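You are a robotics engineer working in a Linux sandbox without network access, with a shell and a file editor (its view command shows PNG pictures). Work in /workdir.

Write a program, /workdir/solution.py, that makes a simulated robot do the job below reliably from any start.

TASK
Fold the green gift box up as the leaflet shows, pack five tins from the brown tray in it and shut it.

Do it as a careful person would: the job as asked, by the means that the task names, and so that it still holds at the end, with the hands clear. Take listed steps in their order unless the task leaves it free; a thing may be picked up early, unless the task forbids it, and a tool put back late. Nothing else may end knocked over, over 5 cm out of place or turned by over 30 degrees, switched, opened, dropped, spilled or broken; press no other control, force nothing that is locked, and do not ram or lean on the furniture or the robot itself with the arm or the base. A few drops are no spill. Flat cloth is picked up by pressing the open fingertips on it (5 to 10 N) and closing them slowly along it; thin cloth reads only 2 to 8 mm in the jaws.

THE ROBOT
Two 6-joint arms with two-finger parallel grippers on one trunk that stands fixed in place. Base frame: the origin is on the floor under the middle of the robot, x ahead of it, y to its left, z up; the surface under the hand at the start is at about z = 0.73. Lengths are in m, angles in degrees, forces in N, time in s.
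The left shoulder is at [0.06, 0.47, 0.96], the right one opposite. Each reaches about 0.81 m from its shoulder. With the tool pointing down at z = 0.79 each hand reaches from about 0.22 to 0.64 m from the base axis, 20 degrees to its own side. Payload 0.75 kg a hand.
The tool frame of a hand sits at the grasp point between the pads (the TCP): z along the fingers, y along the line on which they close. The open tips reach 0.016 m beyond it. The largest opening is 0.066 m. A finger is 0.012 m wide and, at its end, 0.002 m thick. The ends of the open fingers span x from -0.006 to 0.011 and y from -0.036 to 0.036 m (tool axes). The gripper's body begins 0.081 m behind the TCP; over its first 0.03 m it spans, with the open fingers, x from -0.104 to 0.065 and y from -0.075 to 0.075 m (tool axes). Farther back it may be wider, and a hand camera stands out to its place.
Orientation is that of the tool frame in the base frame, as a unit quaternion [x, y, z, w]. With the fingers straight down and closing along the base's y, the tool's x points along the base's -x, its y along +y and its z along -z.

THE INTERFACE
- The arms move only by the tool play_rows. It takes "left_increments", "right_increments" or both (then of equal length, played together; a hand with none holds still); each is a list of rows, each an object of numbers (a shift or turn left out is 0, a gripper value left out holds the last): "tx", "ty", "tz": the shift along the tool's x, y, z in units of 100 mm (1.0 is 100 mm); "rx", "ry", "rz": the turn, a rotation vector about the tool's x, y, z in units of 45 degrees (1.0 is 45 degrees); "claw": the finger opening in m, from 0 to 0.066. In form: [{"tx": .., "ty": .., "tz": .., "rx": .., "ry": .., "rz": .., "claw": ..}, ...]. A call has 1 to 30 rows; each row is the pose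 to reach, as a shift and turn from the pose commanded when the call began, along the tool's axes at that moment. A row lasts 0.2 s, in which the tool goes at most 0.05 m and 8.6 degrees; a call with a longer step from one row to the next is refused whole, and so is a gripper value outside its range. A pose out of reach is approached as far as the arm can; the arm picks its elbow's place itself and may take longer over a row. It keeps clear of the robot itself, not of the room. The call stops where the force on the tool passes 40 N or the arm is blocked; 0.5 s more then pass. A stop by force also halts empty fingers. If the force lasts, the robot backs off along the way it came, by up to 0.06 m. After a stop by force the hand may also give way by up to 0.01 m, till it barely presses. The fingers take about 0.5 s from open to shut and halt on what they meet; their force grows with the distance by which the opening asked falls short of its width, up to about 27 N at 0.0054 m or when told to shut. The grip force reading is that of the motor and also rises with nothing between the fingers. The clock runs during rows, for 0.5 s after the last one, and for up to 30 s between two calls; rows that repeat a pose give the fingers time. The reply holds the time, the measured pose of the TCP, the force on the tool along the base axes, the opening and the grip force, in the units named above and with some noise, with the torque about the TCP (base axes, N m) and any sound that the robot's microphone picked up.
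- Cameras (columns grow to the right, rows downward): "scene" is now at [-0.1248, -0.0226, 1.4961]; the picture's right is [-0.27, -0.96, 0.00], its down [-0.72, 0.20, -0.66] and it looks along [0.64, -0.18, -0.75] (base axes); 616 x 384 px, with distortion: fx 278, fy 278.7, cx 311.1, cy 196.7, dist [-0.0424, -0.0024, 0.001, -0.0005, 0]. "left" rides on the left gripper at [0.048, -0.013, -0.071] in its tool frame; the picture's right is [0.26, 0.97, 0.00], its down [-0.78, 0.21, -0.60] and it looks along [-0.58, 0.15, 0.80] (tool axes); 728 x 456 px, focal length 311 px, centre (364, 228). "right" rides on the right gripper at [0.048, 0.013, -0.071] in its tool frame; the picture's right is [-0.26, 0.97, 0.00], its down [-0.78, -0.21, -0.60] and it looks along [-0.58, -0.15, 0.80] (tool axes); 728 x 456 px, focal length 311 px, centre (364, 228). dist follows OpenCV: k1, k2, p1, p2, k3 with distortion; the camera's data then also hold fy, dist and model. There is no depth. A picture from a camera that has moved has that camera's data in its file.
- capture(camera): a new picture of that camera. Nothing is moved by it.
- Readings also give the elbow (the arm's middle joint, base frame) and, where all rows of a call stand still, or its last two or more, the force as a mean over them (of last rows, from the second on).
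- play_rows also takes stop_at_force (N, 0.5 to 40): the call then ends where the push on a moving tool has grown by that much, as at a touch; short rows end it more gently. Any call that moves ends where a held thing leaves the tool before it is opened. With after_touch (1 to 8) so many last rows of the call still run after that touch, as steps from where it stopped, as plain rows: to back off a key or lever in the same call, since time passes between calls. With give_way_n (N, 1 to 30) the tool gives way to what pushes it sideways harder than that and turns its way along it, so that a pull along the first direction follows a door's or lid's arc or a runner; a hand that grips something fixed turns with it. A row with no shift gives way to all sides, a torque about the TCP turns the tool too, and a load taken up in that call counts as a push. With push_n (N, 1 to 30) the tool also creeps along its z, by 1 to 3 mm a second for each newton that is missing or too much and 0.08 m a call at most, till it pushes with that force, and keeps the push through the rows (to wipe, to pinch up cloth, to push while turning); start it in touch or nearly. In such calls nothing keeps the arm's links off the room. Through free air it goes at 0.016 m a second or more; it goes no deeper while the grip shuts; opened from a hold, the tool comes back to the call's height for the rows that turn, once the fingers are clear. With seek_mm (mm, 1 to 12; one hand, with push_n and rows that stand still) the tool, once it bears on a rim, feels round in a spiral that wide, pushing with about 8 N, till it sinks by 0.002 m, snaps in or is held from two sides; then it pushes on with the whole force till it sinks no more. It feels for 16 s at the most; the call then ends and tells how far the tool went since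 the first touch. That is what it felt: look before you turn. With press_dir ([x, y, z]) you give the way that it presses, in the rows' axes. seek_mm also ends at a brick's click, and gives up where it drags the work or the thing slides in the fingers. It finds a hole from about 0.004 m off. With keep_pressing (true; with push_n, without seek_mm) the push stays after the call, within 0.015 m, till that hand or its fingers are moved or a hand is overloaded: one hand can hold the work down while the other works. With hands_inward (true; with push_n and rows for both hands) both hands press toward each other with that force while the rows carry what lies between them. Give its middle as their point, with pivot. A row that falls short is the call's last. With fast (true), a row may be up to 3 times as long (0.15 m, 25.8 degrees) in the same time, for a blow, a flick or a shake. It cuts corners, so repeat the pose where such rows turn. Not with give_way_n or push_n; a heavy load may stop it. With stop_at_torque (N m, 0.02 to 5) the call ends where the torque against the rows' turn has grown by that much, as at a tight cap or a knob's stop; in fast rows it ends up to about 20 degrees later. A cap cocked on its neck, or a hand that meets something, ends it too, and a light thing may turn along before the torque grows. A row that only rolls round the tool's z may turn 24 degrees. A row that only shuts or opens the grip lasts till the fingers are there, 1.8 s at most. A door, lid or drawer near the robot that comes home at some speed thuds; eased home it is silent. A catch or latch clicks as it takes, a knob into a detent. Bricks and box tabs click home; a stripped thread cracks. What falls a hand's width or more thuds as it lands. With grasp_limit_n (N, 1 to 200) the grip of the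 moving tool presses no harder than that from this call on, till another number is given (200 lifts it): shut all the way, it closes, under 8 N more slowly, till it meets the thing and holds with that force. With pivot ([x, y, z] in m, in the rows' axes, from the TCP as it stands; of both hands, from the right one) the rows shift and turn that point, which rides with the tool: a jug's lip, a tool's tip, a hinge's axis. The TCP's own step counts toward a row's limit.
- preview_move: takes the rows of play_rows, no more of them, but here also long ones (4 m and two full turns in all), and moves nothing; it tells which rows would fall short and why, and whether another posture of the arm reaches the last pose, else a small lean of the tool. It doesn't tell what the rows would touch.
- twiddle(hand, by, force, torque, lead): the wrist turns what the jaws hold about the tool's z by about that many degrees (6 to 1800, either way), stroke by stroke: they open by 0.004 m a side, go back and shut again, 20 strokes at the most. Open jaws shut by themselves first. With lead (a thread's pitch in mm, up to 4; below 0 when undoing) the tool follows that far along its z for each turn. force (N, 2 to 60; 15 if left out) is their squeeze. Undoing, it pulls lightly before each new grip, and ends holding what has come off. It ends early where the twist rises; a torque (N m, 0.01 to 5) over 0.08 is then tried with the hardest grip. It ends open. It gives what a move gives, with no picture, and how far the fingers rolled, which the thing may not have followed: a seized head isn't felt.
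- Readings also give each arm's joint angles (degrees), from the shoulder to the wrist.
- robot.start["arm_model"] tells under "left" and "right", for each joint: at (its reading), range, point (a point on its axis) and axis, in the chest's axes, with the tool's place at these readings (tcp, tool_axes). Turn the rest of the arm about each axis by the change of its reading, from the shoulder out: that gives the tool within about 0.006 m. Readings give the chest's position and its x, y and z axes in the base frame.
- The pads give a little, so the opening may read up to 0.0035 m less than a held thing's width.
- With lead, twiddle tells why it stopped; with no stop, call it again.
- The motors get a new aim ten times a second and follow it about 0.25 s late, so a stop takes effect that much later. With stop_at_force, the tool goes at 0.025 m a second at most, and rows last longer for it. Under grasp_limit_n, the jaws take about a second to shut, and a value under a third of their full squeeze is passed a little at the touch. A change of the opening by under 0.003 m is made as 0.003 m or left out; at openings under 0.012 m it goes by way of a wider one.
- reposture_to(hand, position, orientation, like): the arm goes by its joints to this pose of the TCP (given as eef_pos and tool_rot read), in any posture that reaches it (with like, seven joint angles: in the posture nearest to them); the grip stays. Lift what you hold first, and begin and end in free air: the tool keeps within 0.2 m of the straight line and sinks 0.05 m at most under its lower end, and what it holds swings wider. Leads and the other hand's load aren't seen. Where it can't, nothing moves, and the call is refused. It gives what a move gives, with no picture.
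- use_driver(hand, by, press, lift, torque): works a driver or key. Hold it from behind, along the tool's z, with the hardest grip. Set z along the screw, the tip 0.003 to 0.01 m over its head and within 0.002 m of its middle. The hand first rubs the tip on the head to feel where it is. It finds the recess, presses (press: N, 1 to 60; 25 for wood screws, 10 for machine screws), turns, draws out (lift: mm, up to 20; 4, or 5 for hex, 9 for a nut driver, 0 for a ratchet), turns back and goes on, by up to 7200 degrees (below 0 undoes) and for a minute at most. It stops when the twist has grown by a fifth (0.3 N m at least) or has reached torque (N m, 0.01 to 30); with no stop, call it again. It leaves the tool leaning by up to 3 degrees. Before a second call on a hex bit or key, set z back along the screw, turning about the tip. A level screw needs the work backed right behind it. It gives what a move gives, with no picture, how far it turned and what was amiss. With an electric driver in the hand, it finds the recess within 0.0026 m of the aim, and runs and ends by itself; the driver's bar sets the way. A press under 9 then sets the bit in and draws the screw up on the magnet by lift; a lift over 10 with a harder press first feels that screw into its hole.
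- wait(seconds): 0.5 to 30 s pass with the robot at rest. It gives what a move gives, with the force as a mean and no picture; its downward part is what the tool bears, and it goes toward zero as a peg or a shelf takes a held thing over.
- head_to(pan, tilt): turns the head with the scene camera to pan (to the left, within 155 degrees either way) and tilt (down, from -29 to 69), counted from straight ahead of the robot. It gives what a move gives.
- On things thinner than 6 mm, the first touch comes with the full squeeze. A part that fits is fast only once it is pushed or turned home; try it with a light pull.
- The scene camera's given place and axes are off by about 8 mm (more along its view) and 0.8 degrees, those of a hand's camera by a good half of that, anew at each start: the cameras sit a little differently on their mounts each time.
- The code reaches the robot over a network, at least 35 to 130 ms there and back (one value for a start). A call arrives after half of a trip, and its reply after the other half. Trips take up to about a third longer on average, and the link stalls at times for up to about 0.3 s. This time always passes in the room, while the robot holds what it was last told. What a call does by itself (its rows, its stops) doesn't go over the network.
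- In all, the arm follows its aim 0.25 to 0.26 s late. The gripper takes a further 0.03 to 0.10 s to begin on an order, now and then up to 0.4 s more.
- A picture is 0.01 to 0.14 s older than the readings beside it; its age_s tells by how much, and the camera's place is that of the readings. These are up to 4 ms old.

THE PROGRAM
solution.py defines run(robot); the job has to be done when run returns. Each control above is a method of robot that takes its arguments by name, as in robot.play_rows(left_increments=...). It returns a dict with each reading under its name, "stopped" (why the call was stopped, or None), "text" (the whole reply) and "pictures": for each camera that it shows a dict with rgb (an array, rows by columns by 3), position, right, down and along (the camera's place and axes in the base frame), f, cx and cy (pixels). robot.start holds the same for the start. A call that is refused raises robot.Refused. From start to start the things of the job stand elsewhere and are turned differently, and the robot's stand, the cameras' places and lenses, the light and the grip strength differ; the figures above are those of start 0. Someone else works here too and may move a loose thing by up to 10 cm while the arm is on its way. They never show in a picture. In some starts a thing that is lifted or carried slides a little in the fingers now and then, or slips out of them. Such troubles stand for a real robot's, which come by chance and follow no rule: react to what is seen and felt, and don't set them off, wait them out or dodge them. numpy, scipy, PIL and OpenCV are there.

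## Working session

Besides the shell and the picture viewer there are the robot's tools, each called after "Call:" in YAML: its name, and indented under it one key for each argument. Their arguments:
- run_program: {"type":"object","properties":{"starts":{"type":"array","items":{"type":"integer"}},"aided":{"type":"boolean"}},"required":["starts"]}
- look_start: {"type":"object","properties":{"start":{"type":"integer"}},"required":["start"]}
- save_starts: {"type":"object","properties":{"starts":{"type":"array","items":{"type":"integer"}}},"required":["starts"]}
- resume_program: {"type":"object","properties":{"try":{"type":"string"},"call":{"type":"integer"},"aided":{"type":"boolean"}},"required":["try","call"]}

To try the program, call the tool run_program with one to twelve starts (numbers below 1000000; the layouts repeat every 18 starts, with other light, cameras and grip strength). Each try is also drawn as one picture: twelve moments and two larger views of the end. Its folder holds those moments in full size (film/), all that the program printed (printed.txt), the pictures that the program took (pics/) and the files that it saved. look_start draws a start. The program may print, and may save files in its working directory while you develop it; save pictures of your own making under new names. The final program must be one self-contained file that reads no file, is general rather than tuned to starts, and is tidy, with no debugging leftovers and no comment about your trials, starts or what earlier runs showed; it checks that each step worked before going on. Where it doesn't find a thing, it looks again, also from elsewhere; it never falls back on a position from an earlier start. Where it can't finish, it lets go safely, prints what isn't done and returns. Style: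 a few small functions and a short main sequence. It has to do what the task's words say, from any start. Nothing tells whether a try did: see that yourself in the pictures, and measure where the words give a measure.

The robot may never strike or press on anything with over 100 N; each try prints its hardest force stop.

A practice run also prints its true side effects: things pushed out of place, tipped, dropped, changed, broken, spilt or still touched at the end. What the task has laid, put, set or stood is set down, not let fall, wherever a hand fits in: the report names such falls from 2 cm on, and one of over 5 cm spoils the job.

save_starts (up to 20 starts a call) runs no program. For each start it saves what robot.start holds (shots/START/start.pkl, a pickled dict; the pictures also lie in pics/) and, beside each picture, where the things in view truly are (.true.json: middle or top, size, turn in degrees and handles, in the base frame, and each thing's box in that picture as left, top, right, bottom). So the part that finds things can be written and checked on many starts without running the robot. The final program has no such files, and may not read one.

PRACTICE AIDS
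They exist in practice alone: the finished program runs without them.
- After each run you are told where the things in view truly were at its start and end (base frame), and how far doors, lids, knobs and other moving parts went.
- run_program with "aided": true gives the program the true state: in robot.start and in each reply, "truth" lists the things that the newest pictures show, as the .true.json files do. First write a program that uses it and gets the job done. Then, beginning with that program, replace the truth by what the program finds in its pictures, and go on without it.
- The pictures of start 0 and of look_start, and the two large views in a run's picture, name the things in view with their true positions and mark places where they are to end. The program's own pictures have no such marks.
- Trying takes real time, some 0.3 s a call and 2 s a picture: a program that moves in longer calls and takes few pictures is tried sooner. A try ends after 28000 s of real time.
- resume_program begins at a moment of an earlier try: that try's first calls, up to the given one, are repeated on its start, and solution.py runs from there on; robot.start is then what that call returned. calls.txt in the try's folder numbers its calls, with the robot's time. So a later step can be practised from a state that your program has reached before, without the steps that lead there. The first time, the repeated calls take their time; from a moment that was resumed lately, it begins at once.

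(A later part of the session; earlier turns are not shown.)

```bash
cd /workdir && cat src/e_steps.py
```

```text
# ---------------------------------------------------------------- poses of a hand on the box

def hand(x, y, z, yaw, lean_x=0.0, lean_y=0.0):
    """A hand that points down, its camera facing yaw, its wrist leaning so many degrees towards +x and +y."""
    return shift(x, y, z) @ turn(-lean_y, lean_x) @ turn(z=yaw) @ turn(y=180)


def pressing(u, v, yaw, lean, height=0.0):
    """Both fingertips on the flat card."""
    return shift(u, v, CARD + 5 * abs(np.sin(lean * DEG)) + height) @ turn(z=yaw) @ turn(y=180 + lean)


class Grip:
    """Poses of a hand whose fingers close across a panel.

    The panel's slope counts from flat, the hand's roll from upright towards the inside.
    """

    def __init__(self, box, name, lean, yaw, along):
        a, b, *others = PANELS[name][1]
        line = (b - a) / norm(b - a)
        self.crease = shift(*(a + b) / 2 + line * along)
        self.crease[:3, :2] = np.c_[np.cross(line, (0, 0, 1)), line]
        self.width = -apply(inv(self.crease), others)[:, 0].min()
        self.wrist = shift(z=5 * abs(np.sin(lean * DEG))) @ turn(x=lean) @ turn(z=yaw) @ turn(y=180)
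        self.box, self.name, self.way = box, name, (lean, yaw, along)

    def lookout(self):
        return self.crease @ shift(25, 0, 115) @ self.wrist @ shift(x=25)

    def pinch(self, inset, roll, opening, height=0.0):
        """The inner fingertip on the card, so far inside the crease."""
        height += CARD / 2 + 2.1 * np.sin(max(roll, 0) * DEG)
        return self.crease @ shift(inset, 0, height) @ turn(y=roll) @ shift(-opening / 2) @ self.wrist

    def edge(self, slope, **folds):
        """The panel's free edge, with its own crease giving way."""
        state = {**self.box.state, **folds}
        state[self.name] += slope - sum(state[name] for name in CREASES.get(self.name, [self.name]))
        return self.box.frame(self.name, state) @ self.crease @ shift(-self.width, 0, -CARD / 2)

    def fork(self, slope, roll, depth, opening, **folds):
        """The panel's edge against the outer finger, so deep between the fingers."""
        return self.edge(slope, **folds) @ turn(y=roll - slope) @ shift(opening / 2 + depth / 10, 0, -depth) @ self.wrist

    def push(self, slope, roll, depth, opening):
        """The outer fingertip on the panel's outside, so far from its edge."""
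        return self.edge(slope) @ shift(depth) @ turn(y=roll - slope) @ shift(opening / 2) @ self.wrist

    def ear(self, angle, height=0.0):
        """Astride the upper edge of an ear."""
        far, back = np.sign(self.crease[:2, 3])
        spot = shift(far * (116 + height), back * 122, CARD / 2) @ turn(y=90 * far)
        return self.box.frame(self.name, {self.name: angle}) @ spot @ self.wrist

    def curl(self, front, over, roll, gap):
        """The inner fingertip on the lining's outside and the outer one so far off the wall; with that opening.

        Rim and lining together are folded by the angle over.
        """
        rim = max(over / 14, over - 123)
        spot = self.box.frame("lining", {"front": front, "rim": rim, "lining": over - rim}) @ self.crease @ shift(-36, 0, -1.5)
        opening = np.clip((spot[1, 3] + 93 + gap) / np.cos(roll * DEG), 9, 66)
        return spot @ turn(y=roll - front - over) @ shift(-opening / 2) @ self.wrist, opening

    def clamp(self, height, roll=0.0):
        """Astride the finished front wall."""
        return shift(self.crease[0, 3], WALL, height) @ turn(z=90) @ turn(y=roll) @ self.wrist


WALL = -88.2
STATIONS = {"near side": (0, 55, -55), "far side": (0, 55, -55), "near wing": (15, -15, 45), "far wing": (-15, 15, -45),
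            "flap": (0, 40, -40)}


def grips(box, name, leans=(0, 12, -12, 25, -25)):
    return [Grip(box, name, *way) for way in product(leans, (90, -90), STATIONS.get(name, [0]))]


# ---------------------------------------------------------------- handling the box

def lead(rig, arm, *poses, **options):
    """Moves the hand through poses that are given on the box."""
    box = rig.box.pose()
    rig.move(arm, *[(box @ each[0], each[1]) if isinstance(each, tuple) else box @ each for each in poses], **options)


def follow(rig, arm, poses, presses=None):
    """The same against a load, pressing down so hard and making up step by step for what the soft joints yield."""
    extra = np.zeros(3)
    for pose, press in zip(poses, presses or [0] * len(poses)):
        for _ in range(3):
            with suppress(Slipped):
                lead(rig, arm, pose, free=False, push=extra[:2], press=press - extra[2])
                tell(rig, arm, 'f' + str(extra.round()))
                if norm(arm.force) < 31:
                    extra = np.clip(extra + arm.wanting(), [-10, -10, press - 17], 10)
                if norm(between(arm.pose(), arm.pose(arm.goal))[:3]) < 5:
                    break
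        tell(rig, arm, 'curl')


def survey(rig, arm=None, slid=6.0):
    """Measures the box with the head's camera and that arm's. Gives the head's view."""
    box, views = rig.box, [rig.look(each) for each in dict.fromkeys((arm, None))]
    before, best = box.state, (np.inf, None)
    for size in (slid, 25, 50):
        box.measure(views, size)
        best = miss, box.state = min(best, (box.mismatch(views), box.state), key=lambda each: each[0])
        rig.misses = [miss]
        if miss < 2:
            break
    else:
        if box.mismatch(views[-1:]) > 5:
            box.state = before
            raise Failed("the box does not look as it should")
    box.loose = {}
    return views[-1]


def reach_for(rig, arm, ways, claw=66):
    """Brings the hand to the start of the best of the ways."""
    way, joints = choose(rig, arm, ways)
    start = rig.box.pose() @ ways[way][0]
    if steps(arm.pose(), start, 25, 12) > 1 or abs(joints - arm.q).max() > 1:
        travel(rig, arm, start, joints, claw)
    return way


def approach(rig, arm, ways):
    """The same, with a look at the box from there."""
    before = arm.q
    way = reach_for(rig, arm, ways)
    if arm.q is not before:
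        survey(rig, arm)
    return way


def look_over(rig):
    """Surveys the box afresh; if it has loose panels, with a hand above them."""
    loose = rig.box.loose
    with attempt():
        survey(rig, slid=20)
    if loose:
        u, v, _ = np.mean([apply(rig.box.frame(name), PANELS[name][1]).mean(0) for name in loose], 0)
        rig.box.loose = loose
        reach_for(rig, rig.left, {way: [pressing(u, v, *way) @ shift(z=-190)] * 2
                                  for way in product(range(0, 360, 45), (15, 0, -15, 30))})
        survey(rig, rig.left, 12)


def hold_ways(spots, start=(0, 0, 110)):
    return {spot: [shift(*start) @ pressing(*spot), pressing(*spot)] for spot in spots}


def bear_on(rig, arm, pose, force, push=(0, 0)):
    """Presses down at the pose, less hard if the reading comes near the robot's limit. Gives the force used."""
    used = min(force, 8)
    while True:
        lead(rig, arm, pose, pace=5, press=used, push=np.multiply(push, used > 8))
        tell(rig, arm, f'bear{used:.0f}')
        more = min(force - used, (29 - norm(arm.force)) / 1.5)
        if more < 2:
            return used
        used += more


def hold_down(rig, arm, ways, force):
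    spot = approach(rig, arm, ways)
    lead(rig, arm, shift(z=10) @ pressing(*spot), claw=20, pace=20)
    bear_on(rig, arm, pressing(*spot), force)
    return pressing(*spot)


def hold_for(rig, arm, holds, force, ways, *tasks):
    """Holds the box down in such a way that the other hand can work along one of the ways."""
    make_room(rig, (arm, holds), (rig.other(arm), ways), *tasks)
    holds = sparing(rig, arm, holds, ways)
    if room_for(rig, arm, holds, alone=False) < min(ROOMY, room_for(rig, arm, holds)):
        park(rig, rig.other(arm))
    return hold_down(rig, arm, holds, force)


def withdraw(rig, arm, *poses, **options):
    """Moves the hand away from what it touches, and goes on if the robot stops at that."""
    with attempt():
        return rig.move(arm, *poses, pace=18, free=False, **options)
    rig.move(arm, poses[-1], pace=18, free=False, **options)


def let_go(rig, arm, height=100):
    withdraw(rig, arm, shift(z=10) @ arm.pose(), shift(z=height) @ arm.pose())


def way_out(rig, arm):
    """The room that the hand has on its best way up from the work, and the end of that way."""
    pose = arm.pose()
    rise = max(TABLE + 130 - pose[2, 3], 40)
    ends = [shift(z=rise) @ pose, pose @ shift(z=-rise), shift(0, rise / 3 * arm.side, rise) @ pose]
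    ways = np.array([[blend(pose, end, share) for share in (0.3, 0.6, 1)] for end in ends])
    rooms = leeway(rig, arm, ways, alone=False)[0].max(0).clip(None, ROOMY)
    return rooms.max(), ends[rooms.argmax()]


def stand_back(rig):
    """Lets go of everything and takes both hands away, the freer one first."""
    busy = [arm for arm in rig.arms if not is_parked(arm)]
    for arm in busy:
        opening = 66 if arm.squeeze > 3 or arm.width > 25 else arm.claw
        with attempt():
            withdraw(rig, arm, shift(z=3) @ arm.pose(), (shift(z=6) @ arm.pose(), opening), grasp_limit_n=200)
    for arm in sorted(busy, key=lambda arm: -way_out(rig, arm)[0]):
        with attempt():
            withdraw(rig, arm, way_out(rig, arm)[1])
        with attempt():
            park(rig, arm)


def take(rig, arm, grip):
    """Shuts the fingers on a raised panel. Gives the hand's roll and how deep the panel lies between them."""
    slope = rig.box.slope(grip.name)
    roll = max(slope - 90, -13)
    depth = min(grip.edge(slope)[2, 3] - 1.2, 18)
    askew = (roll + 90 - slope) * DEG
    opening = depth * (np.tan(askew) - 0.1) + CARD / np.cos(askew)
    ready = grip.fork(slope, roll, depth, opening + 4)
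    lead(rig, arm, ready @ shift(z=-depth - 15), ready, claw=opening + 16, pace=18)
    rig.settle(arm, rig.box.pose() @ ready, within=1.5 if depth < 18 else 3)
    tell(rig, arm, 'in', grip)
    lead(rig, arm, ready, shift(z=3 * askew) @ ready, claw=0, free=False)
    return roll, depth


def release(rig, arm, opening):
    withdraw(rig, arm, arm.pose(), arm.pose() @ shift(z=-35), claw=opening, grasp_limit_n=200)


def slide_holds(box):
    """Holds for sliding the box: on a side that stands, or else with the fingertips on its bottom."""
    holds = {grip: [grip.lookout(), grip.fork(77, -13, 18, 2)] for name in box.standing() for grip in grips(box, name)}
    return holds or hold_ways((0, v, yaw, lean) for lean in (0, 20, -20) for v in (60, 20) for yaw in range(0, 360, 45))


def slide_box(rig, place):
    stages = [blend(np.eye(4), inv(rig.box.pose()) @ on_table(*place), share) for share in (0, 0.5, 1)]
    ways = {way: [above, *(stage @ on for stage in stages), stages[-1] @ above]
            for way, (above, on) in slide_holds(rig.box).items()}
    arm = max(rig.arms, key=lambda arm: min(ROOMY, room_for(rig, arm, ways)))
    park(rig, rig.other(arm))
    if rig.box.standing():
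        grip = approach(rig, arm, ways)
        held = grip.fork(rig.box.slope(grip.name), *take(rig, arm, grip), 0)
        lead(rig, arm, *[stage @ held for stage in stages[1:]], pace=10)
        rig.box.put(arm.pose() @ inv(held))
        release(rig, arm, 30)
    else:
        held, way = hold_down(rig, arm, ways, 8), (place - rig.box.place())[:2]
        lead(rig, arm, stages[-1] @ held, pace=10, press=8, push=4 * way / (norm(way) + 5))
        rig.box.put(arm.pose() @ inv(held))
        let_go(rig, arm, 50)
    rig.move(arm, shift(z=65) @ arm.pose(), claw=66, pace=25)
    survey(rig, arm, slid=10)
    if arm is rig.right:
        park(rig, arm)


def make_room(rig, *tasks):
    """Slides the box to where the hands have room for the tasks, if need be. Tells whether it did."""
    for slides in range(3):
        place = best_place(rig, tasks, slide_holds(rig.box))
        if place is None:
            return slides > 0
        slide_box(rig, place)
    return True


# ---------------------------------------------------------------- raising a panel from the table

SPAN = 63.0
# Ways to pinch, tried in turn: the roll at which both fingertips touch down, the squeeze and the inward push.
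PINCHES = [(-2.3, 14.5, 3), (-2.7, 16.5, 6), (-2.0, 13.5, 0), (-2.4, 15.5, 8), (-3.0, 14, 2), (-2.1, 18, 4), (-2.5, 11.5, 0)]


def pinch_ways(box, name, tried=()):
    return {grip: [grip.lookout(), *(grip.pinch(SPAN - grip.width, roll, 66) for roll in (-3, 15, 40))]
            for grip in grips(box, name, (0, 8, -8)) if grip.way not in tried}


def bend_ways(box, name):
    start = [(14, -13, 10, 24)] * int(box.slope(name) < 25) + [(max(box.slope(name), 36), -13, 18, 14)]
    end = (135, 46, 18, 2) if name in (*SIDES, "lining") else (168, 47, 12, 2)
    return {grip: [grip.lookout(), *(grip.fork(*each) for each in (*start, (100, 15, 18, 2), end))]
            for grip in grips(box, name)}


def pinch_up(rig, arm, grip, level, squeeze, push):
    """Lifts a panel that lies flat: one finger presses beside its crease, the other takes its edge along.

    The arm helps only with a push towards its shoulder, since one away from it unloads the fingers.
    Gives the roll up to which the edge stayed on the finger.
    """
    inset, raised, reached = SPAN - grip.width, grip.edge(rig.box.slope(grip.name))[2, 3], 0
    inward = (rig.box.pose() @ grip.crease)[:2, 0]
    inward *= push * (inward @ [np.cos(arm.q[0]), np.sin(arm.q[0])] < -0.2)

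    def rolled(roll):
        c, s = inset * np.cos(roll * DEG), inset * np.sin(roll * DEG)
        return grip.pinch(inset, roll, min(arm.width + 2, c + np.sqrt(grip.width**2 - (s + CARD / 2 + raised) ** 2)))

    above = grip.pinch(inset, level, 66, 6)
    lead(rig, arm, shift(z=15) @ above, above, claw=66, pace=20)
    rig.settle(arm, rig.box.pose() @ above)
    with attempt():
        press = bear_on(rig, arm, grip.pinch(inset, level, 66), 26)
        lead(rig, arm, *[grip.pinch(inset, level, SPAN - 2)] * 2, claw=46, grasp_limit_n=12, press=press)
        tell(rig, arm, 'sq', grip)
        for first, last, limit, share in ((-1.8, 3, 12, 1), (4, 14, squeeze, 1), (15, 25, 12.5, 0.5), (26, 38, 10, 0)):
            press += min(0, 30 - norm(arm.force))
            lead(rig, arm, *map(rolled, np.linspace(first, last, 10)), grasp_limit_n=limit, press=press, push=share * inward)
            tell(rig, arm, 'sq', grip)
            if arm.squeeze < 3:
                break
            reached = last
    pose = arm.pose()
    withdraw(rig, arm, shift(z=5) @ pose, (shift(z=12) @ pose, 66), (shift(z=20) @ pose, 66))
    withdraw(rig, arm, shift(z=35) @ pose, claw=66, grasp_limit_n=200)
    return reached


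def press_over(rig, arm, grip, top, seconds):
    """Presses a panel, held by its faces and leaning far inwards, down to the slope top."""
    lead(rig, arm, *[grip.push(slope, 45, 12, opening) for slope, opening in ((138, 3), (148, 5), (158, 7))],
         press=12, grasp_limit_n=12, pace=5)
    tell(rig, arm, 'over', grip)
    lead(rig, arm, (grip.push(160, 35, 12, 14), 14), *[(grip.push(top, 0, 12, 28), 28)] * 2, press=12)
    rig.wait(seconds)
    tell(rig, arm, 'top', grip)
    lead(rig, arm, *[grip.push(slope, 0, 12, 28) for slope in (140, 115, 85)], free=False, grasp_limit_n=200)


def bend(rig, arm, grip, top, seconds):
    """Takes a raised panel between the fingers and bends it on; with a deep grip as far as the slope top."""
    held = False
    with suppress(Slipped):
        roll, depth = take(rig, arm, grip)
        for rolls in ((roll + 5, 5), np.linspace(5, min(top - 91, 46), 4)[1:])[int(arm.width < 2.5):]:
            askew = np.arctan2(max(arm.width - 2, 0), depth + 2) / DEG
            if arm.holds():
                lead(rig, arm, *[grip.fork(roll + 90 - askew, roll, depth, arm.width) for roll in rolls], free=False)
        tell(rig, arm, 'roll', grip)
        held = arm.holds()
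        if held and depth > 14 and top > 140:
            press_over(rig, arm, grip, top, seconds)
        else:
            rig.wait(seconds * (held and depth > 14))
            lead(rig, arm, grip.fork(100 - askew, 10, depth, arm.width), free=False)
    release(rig, arm, 50)
    return held


def raise_panel(rig, name, least, top, seconds):
    """Folds a panel until it stays at the least slope, by holding it bent to the slope top for a while."""
    arm, box, lost, tried = rig.left, rig.box, False, []
    for _ in range(16):
        slope = box.slope(name)
        if slope >= least:
            return
        if slope < (24 if lost else 8):
            make_room(rig, (arm, bend_ways(box, name)), (arm, pinch_ways(box, name)))
            others = pinch_ways(box, name, tried[-6:])
            grip = approach(rig, arm, others if room_for(rig, arm, others) > 0 else pinch_ways(box, name))
            box.loose = {name: (0, 40)}
            lost, roll = False, pinch_up(rig, arm, grip, *PINCHES[len(tried) % len(PINCHES)])
            box.loose = {name: (max(slope - 6, roll - 30, 0), max(slope + 2, 0.9 * roll + 2))}
            tried.append(grip.way)
        else:
            make_room(rig, (arm, bend_ways(box, name)))
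            grip = approach(rig, arm, bend_ways(box, name))
            box.loose = {name: (max(slope - 6, 0), 116)}
            lost = not bend(rig, arm, grip, top, seconds)
        lead(rig, arm, grip.lookout(), claw=66, pace=25)
        survey(rig, arm)
    raise Failed(f"the {name} does not come up")


# ---------------------------------------------------------------- ears and front wall

def ear_ways(box, name):
    return {grip: [grip.ear(box.state[name], 90), *map(grip.ear, np.linspace(box.state[name], 140, 5)), grip.ear(95, 90)]
            for grip in grips(box, name, (0, 12, -12))}


FRONT_HOLDS = hold_ways((u, -180, -90 * way, lean * way) for way in (1, -1) for lean in (45, 35) for u in (0, 35, -35))


def turn_ear(rig, name):
    """Turns an ear in while the other hand keeps the box from turning with it."""
    arm, angle = rig.left, rig.box.state[name]
    hold_for(rig, rig.right, FRONT_HOLDS, 12, ear_ways(rig.box, name))
    grip = approach(rig, arm, ear_ways(rig.box, name))
    rig.box.loose = {name: (0, 100)}
    lead(rig, arm, grip.ear(angle, 35), grip.ear(angle), claw=24, pace=18)
    lead(rig, arm, grip.ear(angle), claw=0, free=False)
    tell(rig, arm, 'sq')
    if arm.holds():
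        lead(rig, arm, *map(grip.ear, np.linspace(angle, 140, 13)[1:]), free=False)
        rig.wait(15)
        tell(rig, arm, 'top')
        angle = 95
        lead(rig, arm, *map(grip.ear, (123, 106, angle)), free=False)
        rig.box.state[name] = 82 if arm.holds() else 40
    release(rig, arm, 24)
    lead(rig, arm, grip.ear(angle, 90), claw=66, pace=25)
    let_go(rig, rig.right, 110)
    rig.box.loose = {name: (rig.box.state[name] - 30, 100)}
    survey(rig, arm)


def fold_ears(rig):
    for name in EARS * 3:
        if rig.box.state[name] < 72:
            turn_ear(rig, name)
    park(rig, rig.right)
    if min(rig.box.state[name] for name in EARS) < 72:
        raise Failed("an ear does not stay in")


# Stages of rolling the front wall over the ears, as Grip.curl takes them, with the downward force that they need.
CURL = {(35, 52, -42, 200): 0, (50, 64, -42, 200): 0, (65, 71, -42, 40): 2, (77, 80, -34, 30): 5,
        (84, 95, -18, 22): 9, (86, 112, -8, 18): 11, (87, 120, -5, 8): 11, (88, 131, -2, 5): 11,
        (90, 144, 0, 3): 8, (90, 158, 0, 1): 5, (90, 172, 0, 0): 3}
INSIDE_HOLDS = hold_ways((0, 10, 90 * way + aside, lean * way)
                         for way, lean in ((1, 35), (1, 45), (-1, 50)) for aside in (0, 15, -15))
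CREST_PRESSES = hold_ways(((u, -86.5, 90 * way + aside, lean * way, 48) for lean in (20, 12, 27) for aside in (0, -20, 20)
                           for u in (50, 68) for way in (1, -1)), (0, 25, 32))
LOCKED = {**dict.fromkeys([*SIDES, "near front ear", "far front ear", "front"], 89.5), "rim": 84, "lining": 96}
SPRUNG = {"front": (44, 60), "lining": (40, 110)}


def wall_grips(box):
    """Grips on the lining that leave the other hand room on the wall's top."""
    return [Grip(box, "lining", *way) for way in ((0, 90, 35), (-12, 90, 35), (-12, -90, 52), (-22, -90, 40), (-22, 90, 35))]


def curl_ways(box):
    return {grip: [grip.lookout(), grip.fork(77, -13, 18, 2, front=0), grip.fork(90, 0, 18, 2, front=70),
                   shift(0, -25) @ grip.curl(*min(CURL))[0], *(grip.curl(*stage)[0] for stage in list(CURL)[1::2])]
            for grip in wall_grips(box)}


def lift_front(rig, grip):
    """Breaks the front wall's crease by lifting the wall by its lining."""
    arm, rig.box.loose = rig.right, {"front": (0, 44), "lining": (25, 65)}
    take(rig, arm, grip)
    follow(rig, arm, [grip.fork(80 + front / 7, front / 7 - 10, 18, 2, front=front) for front in (15, 35, 55, 72)])
    rig.wait(5)
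    lead(rig, arm, grip.fork(85, -5, 18, 2, front=37), free=False)
    if not arm.holds():
        raise Failed("the lining slipped out")
    release(rig, arm, 40)
    rig.box.state.update(front=37, rim=8, lining=37)


def curl_front(rig, grip):
    """Pushes the lining over the ears with one finger and squeezes the doubled wall."""
    arm, state = rig.right, rig.box.state
    over = state["rim"] + state["lining"]
    stages = [stage for stage in CURL if stage[1] > min(over, 125)]
    slope = rig.box.slope("lining") * DEG
    start = shift(0, -25 * np.sin(slope), -25 * np.cos(slope)) @ grip.curl(state["front"], over, stages[0][2], 200)[0]
    lead(rig, arm, shift(z=40) @ start, start, claw=66, pace=20)
    rig.box.loose = SPRUNG
    follow(rig, arm, [grip.curl(*stage) for stage in stages] + [(grip.clamp(17), 0)], [*map(CURL.get, stages), 2])
    if not 6 < arm.width < 14:
        raise Failed("the front wall is not between the fingers")


def click_tabs(rig):
    """One hand presses on the wall's top while the other strokes the lining down, until the tabs click."""
    left, right = rig.arms
    let_go(rig, left, 70)
    spot = reach_for(rig, left, CREST_PRESSES, claw=3)
    for aside in (0, -3, 3, -6, 0):
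        rig.box.put(rig.box.pose() @ shift(y=(inv(rig.box.pose()) @ right.pose())[1, 3] - WALL))
        crest, clamp = shift(y=aside) @ pressing(*spot), right.pose()
        lead(rig, left, shift(z=22) @ crest, shift(z=12) @ crest, claw=3, pace=15)
        rig.settle(left, rig.box.pose() @ shift(z=12) @ crest)
        bear_on(rig, left, crest, 8)
        tell(rig, left, 'crest')
        if left.pose()[2, 3] > TABLE + 52:
            bear_on(rig, left, crest, 28, push=-3 * rig.box.pose()[:2, 1])
            for squeeze, press in ((8, 12), (8, 18), (6, 18), (6, 22), (200, 12)):
                with suppress(Slipped):
                    rig.move(right, *[shift(z=-3) @ clamp] * 3, press=press, free=False, grasp_limit_n=squeeze)
                tell(rig, right, 'top')
            if rig.clicks:
                rig.move(right, right.pose(), claw=30, free=False)
                return rig.wait(20)
            rig.move(right, *[shift(z=3) @ clamp] * 2, press=-8, free=False, grasp_limit_n=5)
        let_go(rig, left, TABLE + 75 - left.pose()[2, 3])
    raise Failed("the tabs do not click")


def fold_front(rig):
    """Stands the front wall up, rolls its lining over the ears and sees that it stays so."""
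    box = rig.box
    if not rig.clicks:
        raise_panel(rig, "lining", 35, 120, 0)
        hold_for(rig, rig.left, INSIDE_HOLDS, 18, curl_ways(box), (rig.left, CREST_PRESSES))
        grip = approach(rig, rig.right, sparing(rig, rig.right, curl_ways(box), CREST_PRESSES))
        if box.state["front"] < 25:
            lift_front(rig, grip)
        curl_front(rig, grip)
        click_tabs(rig)
    box.state.update(LOCKED)
    box.loose = {"front": (40, 90)}
    stand_back(rig)
    survey(rig, slid=12)
    if box.state["front"] < 75:
        rig.clicks, box.loose, box.state["rim"] = 0, SPRUNG, 15
        raise Failed("the front wall has sprung open")
    box.state.update(LOCKED)
    box.locked = LOCKED
```

```bash
cd /workdir && cat src/a_core.py src/c_box.py
```

```text
"""Folds a mailer box, packs five tins into it and shuts it.

Lengths are in mm and angles in degrees; joint angles alone are in radians. Poses are 4x4 matrices.
A hand's pose is that of the point midway between the ends of its fingers.
"""
from contextlib import suppress
from itertools import product

import cv2
import numpy as np
from scipy.ndimage import map_coordinates
from scipy.optimize import minimize
from scipy.spatial.transform import Rotation

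TABLE = 730.0
DEG = np.pi / 180


class Failed(Exception):
    """A step of the job could not be done."""


class Slipped(Failed):
    """A move ended because something left the fingers."""


def attempt():
    """For a step whose outcome is looked at afterwards."""
    return suppress(Failed)


# ---------------------------------------------------------------- geometry

def shift(x=0.0, y=0.0, z=0.0):
    pose = np.eye(4)
    pose[:3, 3] = x, y, z
    return pose


def turn(x=0.0, y=0.0, z=0.0):
    pose = np.eye(4)
    pose[:3, :3] = cv2.Rodrigues(np.array([x, y, z]) * DEG)[0]
    return pose


def nudge(six):
    return shift(*six[:3]) @ turn(*six[3:])


inv = np.linalg.inv
norm = np.linalg.norm


def apply(pose, points):
    moved = np.asarray(points, float) @ np.swapaxes(pose[..., :3, :3], -1, -2)
    return moved + (pose[:3, 3] if pose.ndim == 2 else pose[..., None, :3, 3])


def between(a, b):
    """Shift and rotation vector that lead from pose a to pose b, in the outer axes."""
    return np.r_[b[:3, 3] - a[:3, 3], Rotation.from_matrix(b[:3, :3] @ a[:3, :3].T).as_rotvec() / DEG]


def blend(a, b, share):
    step = between(a, b) * share
    pose = turn(*step[3:]) @ a
    pose[:3, 3] = a[:3, 3] + step[:3]
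    return pose


def steps(a, b, mm, degrees):
    step = between(a, b)
    return max(1, int(np.ceil(max(norm(step[:3]) / mm, norm(step[3:]) / degrees))))


# ---------------------------------------------------------------- the arms

LINKS = [(0, 0, 0), (59.55, 0, 300), (0, 0, 200), (0, 0, 100), (0, 0, 105), (0, 0, 95)]
AXES = [2, 1, 1, 2, 1, 2]
MASSES = np.array([0, 1.0, 0.32, 0.41, 0.12, 0.75])
LIMITS = np.array([[-175, -104, 2, -175, -105, -175], [175, 70, 178, 175, 126, 175]]) * DEG
STIFFNESS = np.array([43, 265, 227, 50, 50, 10])
FINGER_ENDS = shift(3, 0, 16)
# Spread of an arm's errors: joint zeros, sag per load, link lengths, its stand, its camera's mount.
ARM_SPREAD = np.r_[np.array([1, 0.7, 0.7, 2.5, 2, 3]) * DEG, np.array([0.01, 0.04, 0.08, 0.3, 0.2, 1]) * DEG,
                   1.5, 1.5, 10, 10, 4, 0.5, 0.5, 1, 5, 5, 8, 0.5, 0.5, 0.5]
# Outline of the plate that carries the arms; it hides a strip of the table from the head.
PLATE = np.vstack([np.linspace((193, -450, 845), (193, 700, 845), 12), (110, 700, 845), (110, -450, 845)])


def chain(q, stretch=(0, 0)):
    """Hand pose, joint places and joint axes, counted from the shoulder."""
    axes, places, rot, at = [], [], np.eye(3), np.zeros(3)
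    for angle, axis, link, extra in zip(q, AXES, LINKS, (0, *stretch, 0, 0, 0)):
        c, s = np.cos(angle), np.sin(angle)
        axes.append(rot[:, axis])
        places.append(at)
        rot = rot @ ([[c, -s, 0], [s, c, 0], [0, 0, 1]] if axis == 2 else [[c, 0, s], [0, 1, 0], [-s, 0, c]])
        at = at + rot @ link + rot[:, 2] * extra
    pose = shift(*at)
    pose[:3, :3] = rot
    return pose @ FINGER_ENDS, np.array(places), np.array(axes)


def jacobian(q):
    pose, places, axes = chain(q)
    return np.vstack([np.cross(axes, pose[:3, 3] - places).T, axes.T / DEG])


def weight_torques(q):
    _, places, axes = chain(q)
    middles = (places + np.vstack([places[1:], places[5]])) / 2
    levers = np.cumsum((middles * MASSES[:, None])[::-1], 0)[::-1] - places * np.cumsum(MASSES[::-1])[::-1, None]
    return 9.81e-3 * (levers[:, 0] * axes[:, 1] - levers[:, 1] * axes[:, 0])


class Arm:
    """One arm, with a model of its errors and of how its soft joints trail their aims."""

    def __init__(self, name, reading):
        self.name = name
        self.side = 1 if name == "left" else -1
        self.shoulder = shift(60, 470 * self.side, 960)
        self.errors = np.zeros(len(ARM_SPREAD))
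        self.read(reading)
        self.goal = self.q
        self.aim = self.nominal(self.q)
        self.claw = self.width
        self.way = np.zeros(6)
        self.astray = False
        self.mount = shift(44.8, -12.8 * self.side, -86.7) @ turn(z=165.1 * self.side) @ turn(y=36.64) @ turn(z=-90)
        # Lag of each joint, in degrees, per term of lag_terms; refined by a Kalman filter as the arm moves.
        self.lag = np.array([[0, 0, 0.18, 0], [0, -0.06, 0.1, 0.11], [0, 0.03, 0.15, 0.11],
                             [0, 0, 0.25, 0], [0, 0, 0.23, 0], [0, 0, 0.22, 0]])
        self.lag_spread = np.array([np.diag(s) ** 2 for s in (
            [0.1, 0, 0.05, 0], [0.2, 0.06, 0.1, 0.03], [0.2, 0.1, 0.1, 0.04],
            [0.3, 1, 0.06, 0.1], [0.3, 1, 0.06, 0.1], [0.3, 1, 0.06, 0])])

    def read(self, reading):
        """Takes the joints from the reading, refined by the more finely given tool pose."""
        flip = -self.side
        q = np.delete(reading[self.name + "_joint angles"], 2) * DEG * [flip, 1, 1, flip, 1, flip]
        tool = shift(*np.multiply(reading[self.name + "_eef_pos"], 1000))
        tool[:3, :3] = Rotation.from_quat(reading[self.name + "_tool_rot"]).as_matrix()
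        miss = between(self.nominal(q), tool @ FINGER_ENDS)
        self.q = q + np.linalg.lstsq(np.vstack([jacobian(q), np.eye(6) * 2 / DEG]), np.r_[miss, np.zeros(6)])[0]
        self.width = reading[self.name + "_width"] * 1000
        self.squeeze = reading[self.name + "_finger_force"]
        self.force = np.array(reading[self.name + "_contact_force"])

    def holds(self):
        return self.width > 0.8

    def nominal(self, q):
        return self.shoulder @ chain(q)[0]

    def pose(self, q=None, errors=None):
        """Where the hand truly is."""
        q = self.q if q is None else q
        e = self.errors if errors is None else errors
        return self.shoulder @ nudge(e[14:20]) @ chain(q + e[:6] + e[6:12] * weight_torques(q), e[12:14])[0]

    def bias(self):
        """How far off the robot's own reckoning puts the hand, by which it keeps clear of itself."""
        q = self.solve_nominal(shift(330, 250 * self.side, TABLE) @ turn(y=180), None)
        return apply(self.nominal(q), (0, 0, -110)) - apply(self.pose(q), (0, 0, -110))

    def camera_mount(self, errors=None):
        e = self.errors if errors is None else errors
        return shift(*e[20:23]) @ self.mount @ turn(*e[23:])

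    def solve(self, pose, near=None):
        """Joints that put the hand at the pose, with the wrist bent as it is at near; None where there are none."""
        q = self.solve_nominal(pose, near)
        wanted = pose
        for _ in range(4):
            true = self.solve_nominal(wanted, q)
            q = true - self.errors[:6] - self.errors[6:12] * weight_torques(q)
            wanted = pose @ inv(self.pose(q)) @ self.nominal(true)
        inside = np.all((q > LIMITS[0] + 2 * DEG) & (q < LIMITS[1] - 2 * DEG))
        return q if inside and norm(between(self.pose(q), pose)) < 1 else None

    def solve_nominal(self, pose, near):
        return min(self.postures(pose)[0], key=lambda q: abs(q[3] - (0 if near is None else near[3])))

    def postures(self, poses):
        """The joints of a faultless arm for the poses, for both ways of bending the wrist, and the reach to spare."""
        local = inv(self.shoulder) @ poses @ inv(FINGER_ENDS)
        x, y, z = np.moveaxis(local[..., :3, 3] - 200 * local[..., :3, 2], -1, 0)
        upper, crook = np.hypot(59.55, 300), np.arctan2(59.55, 300)
        far = np.sqrt(x * x + y * y + z * z)
        span = far.clip(50, 600)
        waist = np.arctan2(y, x)
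        shoulder = np.arctan2(np.hypot(x, y), z) - np.arccos((upper**2 + span**2 - 300**2) / (2 * upper * span)) - crook
        elbow = np.arccos((span**2 - upper**2 - 300**2) / (600 * upper)) + crook
        rot = np.moveaxis(local, (-2, -1), (0, 1))
        out, across = np.cos(waist) * rot[0] + np.sin(waist) * rot[1], np.cos(waist) * rot[1] - np.sin(waist) * rot[0]
        c, s = np.cos(shoulder + elbow), np.sin(shoulder + elbow)
        down, along = c * out - s * rot[2], s * out + c * rot[2]
        return np.array([np.stack([waist, shoulder, elbow, np.arctan2(way * across[2], way * down[2]),
                                   way * np.arccos(along[2].clip(-1, 1)), np.arctan2(way * along[1], -way * along[0])], -1)
                         for way in (1, -1)]), 600 - far

    def joint_path(self, a, b):
        count = max(steps(self.pose(a), self.pose(b), 35, 7), int(abs(a - b).max() / DEG / 7))
        return np.linspace(a, b, count + 1)[1:]

    @staticmethod
    def lag_terms(q, way, relief=0.0):
        load = weight_torques(q)
        return np.stack([np.ones(6), load, way, way * abs(load + relief)], 1)

    def aims(self, path, force):
        """The poses to command so that the joints come to follow the path while the hand exerts the force."""
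        aims = []
        for q in path:
            self.way = np.clip(self.way + (q - self.goal) / (0.05 * DEG), -1, 1)
            relief = -force @ jacobian(q)[:3] / 1000
            way = self.way * np.where(self.way * relief > 1, 0.3, 1)
            lag = (self.lag * self.lag_terms(q, way, relief)).sum(1) * DEG
            aims.append(self.nominal(q + lag - relief / STIFFNESS))
            self.goal = q
        return aims

    def wanting(self):
        """The force that would take the hand from where it is to its goal."""
        levers = jacobian(self.q)[:3]
        return np.linalg.solve(levers / STIFFNESS @ levers.T / 1000 + 0.5 * np.eye(3), levers @ (self.goal - self.q))

    def learn(self, before):
        """Learns the lag from the joints that have just moved freely."""
        lags = (self.solve_nominal(self.aim, self.q) - self.q) / DEG
        for j, terms in enumerate(self.lag_terms(self.q, self.way)):
            if (self.q[j] - before[j]) * self.way[j] > 0.15 * DEG and abs(lags[j]) < 4:
                self.lag_spread[j][0, 0] += 0.05**2
                gain = self.lag_spread[j] @ terms / (terms @ self.lag_spread[j] @ terms + 0.2**2)
                self.lag[j] += gain * (lags[j] - self.lag[j] @ terms)
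                self.lag_spread[j] -= np.outer(gain, terms @ self.lag_spread[j])


class Rig:
    """The robot: both arms and the cameras."""

    def __init__(self, robot):
        self.robot = robot
        self.left, self.right = self.arms = Arm("left", robot.start), Arm("right", robot.start)
        self.head_errors = np.zeros(6)
        self.aside = self.box = self.room = None
        self.clicks = 0

    def other(self, arm):
        return self.arms[arm is self.left]

    def play(self, arm, path, claws=None, free=True, press=0.0, push=(0, 0), **options):
        """Leads the arm along a path of joint angles, one a row, pressing down and pushing sideways (newtons)."""
        rows, last, claw = [], arm.aim, arm.claw
        for aim, wanted in zip(arm.aims(path, np.array([*push[:2], -press])), claws or [claw] * len(path)):
            claw = claw if abs(wanted - claw) < 3 and 0.1 < wanted < 65.9 else wanted
            count = steps(last, aim, 44, 8.3)
            rows += [(blend(last, aim, (i + 1) / count), claw) for i in range(count)]
            last = aim
        before = arm.q
        for first in range(0, len(rows), 30):
            part = rows[first:first + 30]
            moves = [between(np.eye(4), FINGER_ENDS @ inv(arm.aim) @ aim @ inv(FINGER_ENDS)) for aim, _ in part]
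            increments = [dict(zip(("tx", "ty", "tz", "rx", "ry", "rz"), np.r_[move[:3] / 100, move[3:] / 45].tolist()))
                          for move in moves]
            for row, (_, claw) in zip(increments, part):
                if claw != arm.claw:
                    row["claw"], arm.claw = min(float(claw) / 1000, 0.066), claw
            self.reply = self.robot.play_rows(**{arm.name + "_increments": increments}, **options)
            arm.aim = part[-1][0]
            self.check(arm)
        if free and not press and not arm.astray:
            arm.learn(before)

    def read(self):
        for arm in self.arms:
            arm.read(self.reply)
        self.clicks += sum(line.count("click") for line in self.reply["text"].splitlines() if line.startswith("heard"))

    def check(self, arm):
        """Takes in the reply to a move of that arm. A stop leaves both arms aiming at where they are."""
        self.read()
        why = self.reply["stopped"]
        if why:
            for each in self.arms:
                each.goal, each.aim = each.q, each.nominal(each.q)
            arm.claw = arm.width
            raise (Slipped if "left the tool" in why else Failed)(f"the {arm.name} arm: {why}")
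        if "out of reach" in self.reply["text"]:
            arm.aim = arm.nominal(arm.q + arm.solve_nominal(arm.aim, arm.q) - arm.goal)
            arm.goal, arm.astray = arm.q, True
            raise Failed(f"the {arm.name} arm fell short")

    def move(self, arm, *poses, claw=None, pace=8, free=True, **options):
        """Moves the hand straight from pose to pose, pace mm a row. A pose may be a pair with an opening."""
        path, claws, q, last = [], [], arm.goal, arm.pose(arm.goal)
        opening = arm.claw if claw is None else claw
        for pose in poses:
            pose, wanted = pose if isinstance(pose, tuple) else (pose, opening)
            count = steps(last, pose, pace, min(pace * 0.75, 6))
            for share in np.arange(1, count + 1) / count:
                q, before = arm.solve(blend(last, pose, share), q), q
                if q is None:
                    raise Failed(f"the {arm.name} hand cannot reach {pose[:3, 3].round()}")
                rows = 1 + int(abs(q - before).max() / DEG / 10)
                path.extend(np.linspace(before, q, rows + 1)[1:])
                claws += [opening + (wanted - opening) * share] * rows
            last, opening = pose, wanted
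        self.play(arm, path, claws, free, **options)

    def swing(self, arm, goal, claw=None):
        """Turns the joints straight to the goal.

        Rows cannot lead the wrist past its straight posture, nor an arm whose aim is not known exactly.
        """
        path = list(arm.joint_path(arm.q, goal))
        if arm.astray or min(abs(q[4]) for q in path) < 12 * DEG:
            tool, flip = arm.nominal(goal) @ inv(FINGER_ENDS), -arm.side
            with suppress(self.robot.Refused):
                self.reply = self.robot.reposture_to(
                    hand=arm.name, position=(tool[:3, 3] / 1000).tolist(),
                    orientation=Rotation.from_matrix(tool[:3, :3]).as_quat().tolist(),
                    like=np.insert(goal * [flip, 1, 1, flip, 1, flip] / DEG, 2, 0).tolist())
                arm.goal, arm.aim, arm.astray, path = goal, arm.nominal(goal), False, []
                self.check(arm)
        self.play(arm, path + [goal], [arm.claw if claw is None else claw] * (len(path) + 1))

    def settle(self, arm, pose, within=1.3, tries=3):
        """Corrects the hand until it rests at the pose."""
        for _ in range(tries):
            if norm(between(arm.pose(), pose)[:3]) < within:
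                return
            arm.goal = arm.q
            self.play(arm, [arm.solve(pose, arm.q)] * 2)

    def wait(self, seconds):
        if seconds:
            self.reply = self.robot.wait(seconds=float(seconds))
            self.read()

    def look(self, arm=None):
        """A picture from that arm's camera, or else from the head's."""
        name = arm.name if arm else "scene"
        view = View(self.robot.capture(camera=name)["pictures"][name])
        view.pose = arm.pose() @ arm.camera_mount() if arm else view.pose @ nudge(self.head_errors)
        if not arm:
            view.hide(PLATE - self.left.bias())
        return view


# ---------------------------------------------------------------- the box

def panels():
    """Each panel of the blank: its parent and its corners, anticlockwise; the first two lie on its crease."""
    table = {
        "bottom": (None, [(86.5, 91.5), (-86.5, 91.5), (-86.5, -91.5), (86.5, -91.5)]),
        "front": ("bottom", [(88, -91.5), (-88, -91.5), (-88, -141.5), (88, -141.5)]),
        "rim": ("front", [(83.5, -141.5), (-83.5, -141.5), (-83.5, -148.5), (83.5, -148.5)]),
        "lining": ("rim", [(83.3, -148.5), (-83.3, -148.5), (-80.4, -196), (80.4, -196)]),
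        "back": ("bottom", [(-86.5, 91.5), (86.5, 91.5), (86.5, 141.5), (-86.5, 141.5)]),
        "lid": ("back", [(-82.3, 141.5), (82.3, 141.5), (82.3, 314), (-82.3, 314)]),
        "flap": ("lid", [(-76.8, 314), (76.8, 314), (65.2, 355.2), (-65.2, 355.2)])}
    for name, parent, corners in (
            ("side", "bottom", [(86.5, 89), (86.5, -89), (136, -89), (136, 89)]),
            ("front ear", "{} side", [(134, -88.2), (89, -88.2), (89, -148), (124, -148), (134, -128)]),
            ("back ear", "{} side", [(90, 88.2), (134, 88.2), (134, 125), (124, 145), (90, 145)]),
            ("wing", "lid", [(82.3, 306.9), (82.3, 146), (99.1, 154.8), (112.4, 171.9), (123.5, 193.2),
                             (123.5, 290.8)])):
        table["far " + name] = parent.format("far"), corners
        table["near " + name] = parent.format("near"), [(-u, v) for u, v in corners[1::-1] + corners[:1:-1]]
    return {name: (parent, np.array([(u, v, CARD / 2) for u, v in corners]))
            for name, (parent, corners) in table.items()}


PANELS = panels()
SIDES = ["far side", "near side"]
EARS = ["near back ear", "near front ear", "far front ear", "far back ear"]
# The creases whose folds add up to a panel's slope, where there is more than its own.
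CREASES = {"lining": ["front", "rim", "lining"], "lid": ["back", "lid"]}


def cut_edges(name):
    corners = PANELS[name][1]
    if name == "bottom":
        return join(edge_points([(u, v, CARD / 2) for u, v in slot], 2) for slot in SLOTS)
    return edge_points(np.roll(corners, -1, 0), 3, closed=False)


CUT_EDGES = {name: cut_edges(name) for name in PANELS}
RIMS = {name: np.vstack([np.linspace(a, b, 1 + int(norm(b - a) / 20), endpoint=False)
                         for a, b in zip(corners, np.roll(corners, -1, 0))]) for name, (_, corners) in PANELS.items()}
PLACE = ("x", "y", "yaw")


class Box:
    """Where the box lies and how far each of its creases is folded.

    Creases that have been worked on since the last look are loose: they may be anywhere within a range.
    Those that the front wall's tabs hold are locked.
    """

    def __init__(self, place):
        self.state = {**dict(zip(PLACE, place)), **{name: 0.0 for name in PANELS}}
        self.loose = {}
        self.locked = {}

    def place(self):
        return np.array([self.state[name] for name in PLACE])

    def pose(self):
        return on_table(*self.place())

    def put(self, pose):
        self.state.update(x=pose[0, 3], y=pose[1, 3], yaw=np.arctan2(pose[1, 0], pose[0, 0]) / DEG)

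    def slope(self, name):
        return sum(self.state[each] for each in CREASES.get(name, [name]))

    def standing(self):
        return [name for name in SIDES if self.state[name] > 55]

    def frame(self, name, changes=()):
        """What takes the panel's points from the flat blank to where they are on the box."""
        parent, (a, b, *_) = PANELS[name]
        if parent is None:
            return np.eye(4)
        angle = dict(changes).get(name, self.state[name])
        return self.frame(parent, changes) @ shift(*a) @ turn(*(b - a) / norm(b - a) * angle) @ shift(*-a)

    def points(self):
        return np.vstack([apply(frame, RIMS[name]) for name, frame in self.frames().items()])

    def gap(self, points):
        return np.min([gap_to_block(points, frame, PANELS[name][1].min(0) - 1.5, PANELS[name][1].max(0) + 1.5)
                       for name, frame in self.frames().items()], 0)

    def frames(self, changes=()):
        """For each panel, what takes its points from the flat blank to where they are now."""
        state = {**self.state, **dict(changes)}
        frames = {"bottom": on_table(state["x"], state["y"], state["yaw"])}
        for name, (parent, (a, b, *_)) in list(PANELS.items())[1:]:
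            frames[name] = frames[parent] @ shift(*a) @ turn(*(b - a) / norm(b - a) * state[name]) @ shift(*-a)
        return frames

    def edges(self, view, frames):
        """The rims of the panels' faces towards the camera, as an entry of a model to fit."""
        eye = view.pose[:3, 3]
        facing = {name: np.tanh((apply(inv(frame), eye)[2] - CARD / 2) / 3) for name, frame in frames.items()}
        points = np.vstack([apply(frames[name], CUT_EDGES[name][0] + [0, 0, facing[name] * CARD / 2])
                            for name in PANELS])

        def directions():
            along = np.vstack([CUT_EDGES[name][1] @ frames[name][:3, :3].T * facing[name] for name in PANELS])
            for name, (_, corners) in PANELS.items():
                start, ends = apply(inv(frames[name]), eye), apply(inv(frames[name]), points)
                share = (CARD / 2 - start[2]) / (ends[:, 2] - start[2] + 1e-9)
                hits = start + share[:, None] * (ends - start)
                inside = np.cross(np.roll(corners, -1, 0) - corners, hits[:, None] - corners)[..., 2].min(1) > 0
                along[inside & (share > 0) & (share < 1)] = 0
            return along

        return view, view.pose, points, directions, False

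    def silhouette(self, view, frames):
        """The box as the view would show it, at half size."""
        pixels = view.project(np.vstack([apply(frames[name], RIMS[name]) for name in PANELS]))
        mask = np.zeros(view.card.shape, np.uint8)
        for rim in np.split(np.rint(pixels * 8).astype(np.int32), np.cumsum([len(rim) for rim in RIMS.values()])[:-1]):
            cv2.fillPoly(mask, [rim], 1, shift=4)
        return mask

    def mismatch(self, views):
        """By how many pixels, on the whole, the box's outline misses that in the views."""
        wrong, outline = 50, 10
        for view in views:
            mask = self.silhouette(view, self.frames())
            inner, outer, around = cv2.erode(mask, None), cv2.dilate(mask, None), cv2.dilate(mask, np.ones((13, 13)))
            bare = cv2.morphologyEx(view.card, cv2.MORPH_CLOSE, np.ones((7, 7))) < -0.5
            wrong += (inner & bare).sum() + ((around - outer) & (view.card > 0.5)).sum()
            outline += ((outer - mask) & bare).sum()
        return 2 * wrong / outline

    def measure(self, views, slid):
        """Updates the state from pictures, where the box may have slid by about so much."""
        loose = self.loose

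        def overlap(changes):
            frames = self.frames(changes)
            return sum(np.vdot(self.silhouette(view, frames).astype(np.float32), view.card)
                       * ((view.pose[2, 3] - TABLE) / 200) ** 2 for view in views)

        def support(changes):
            frames = self.frames(changes)
            return sum(view.find_edges(points, along(), 1.5)[0].sum()
                       for view, _, points, along, _ in (self.edges(view, frames) for view in views))

        def align(size):
            names = [*PLACE, *loose]
            start = np.array([self.state[name] for name in names])
            simplex = start + np.vstack([0 * start, np.diag([1, 1, 0.4] + [1.2] * len(loose))]) * size
            best = minimize(lambda x: -overlap(zip(names, x)), start, method="Nelder-Mead",
                            options={"initial_simplex": simplex, "xatol": abs(size) / 30, "fatol": np.inf})
            self.state.update(zip(names, best.x))

        def scan(score, step):
            now = [self.state[name] for name in loose]
            choices = product(*(np.arange(low, high + 1, step * len(loose)) for low, high in loose.values()))
            best = max(choices, key=lambda angles: score(dict(zip(loose, angles))) - norm(np.subtract(angles, now)) / 20)
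            self.state.update(zip(loose, best))

        def refine(spreads):
            def model(x):
                frames = self.frames(zip(spreads, x))
                return [self.edges(view, frames) for view in views]

            x, _ = fit(model, [self.state[name] for name in spreads], list(spreads.values()), (6, 4, 3))
            self.state.update(zip(spreads, x))

        self.state = {**self.state, **{name: np.clip(self.state[name], *loose[name]) for name in loose}}
        for size in (2 * slid, -2 * slid):
            align(size)
            scan(overlap, 4)
        align(6)
        refine(dict.fromkeys(PLACE, 1.5))
        scan(overlap if len(loose) > 1 else lambda changes: support(changes) + overlap(changes) / 40, 2)
        refine({name: 1.5 for name in self.state if name in loose or self.state[name] and name not in self.locked})
        self.state.update({name: np.clip(self.state[name], *loose[name]) for name in loose})
```

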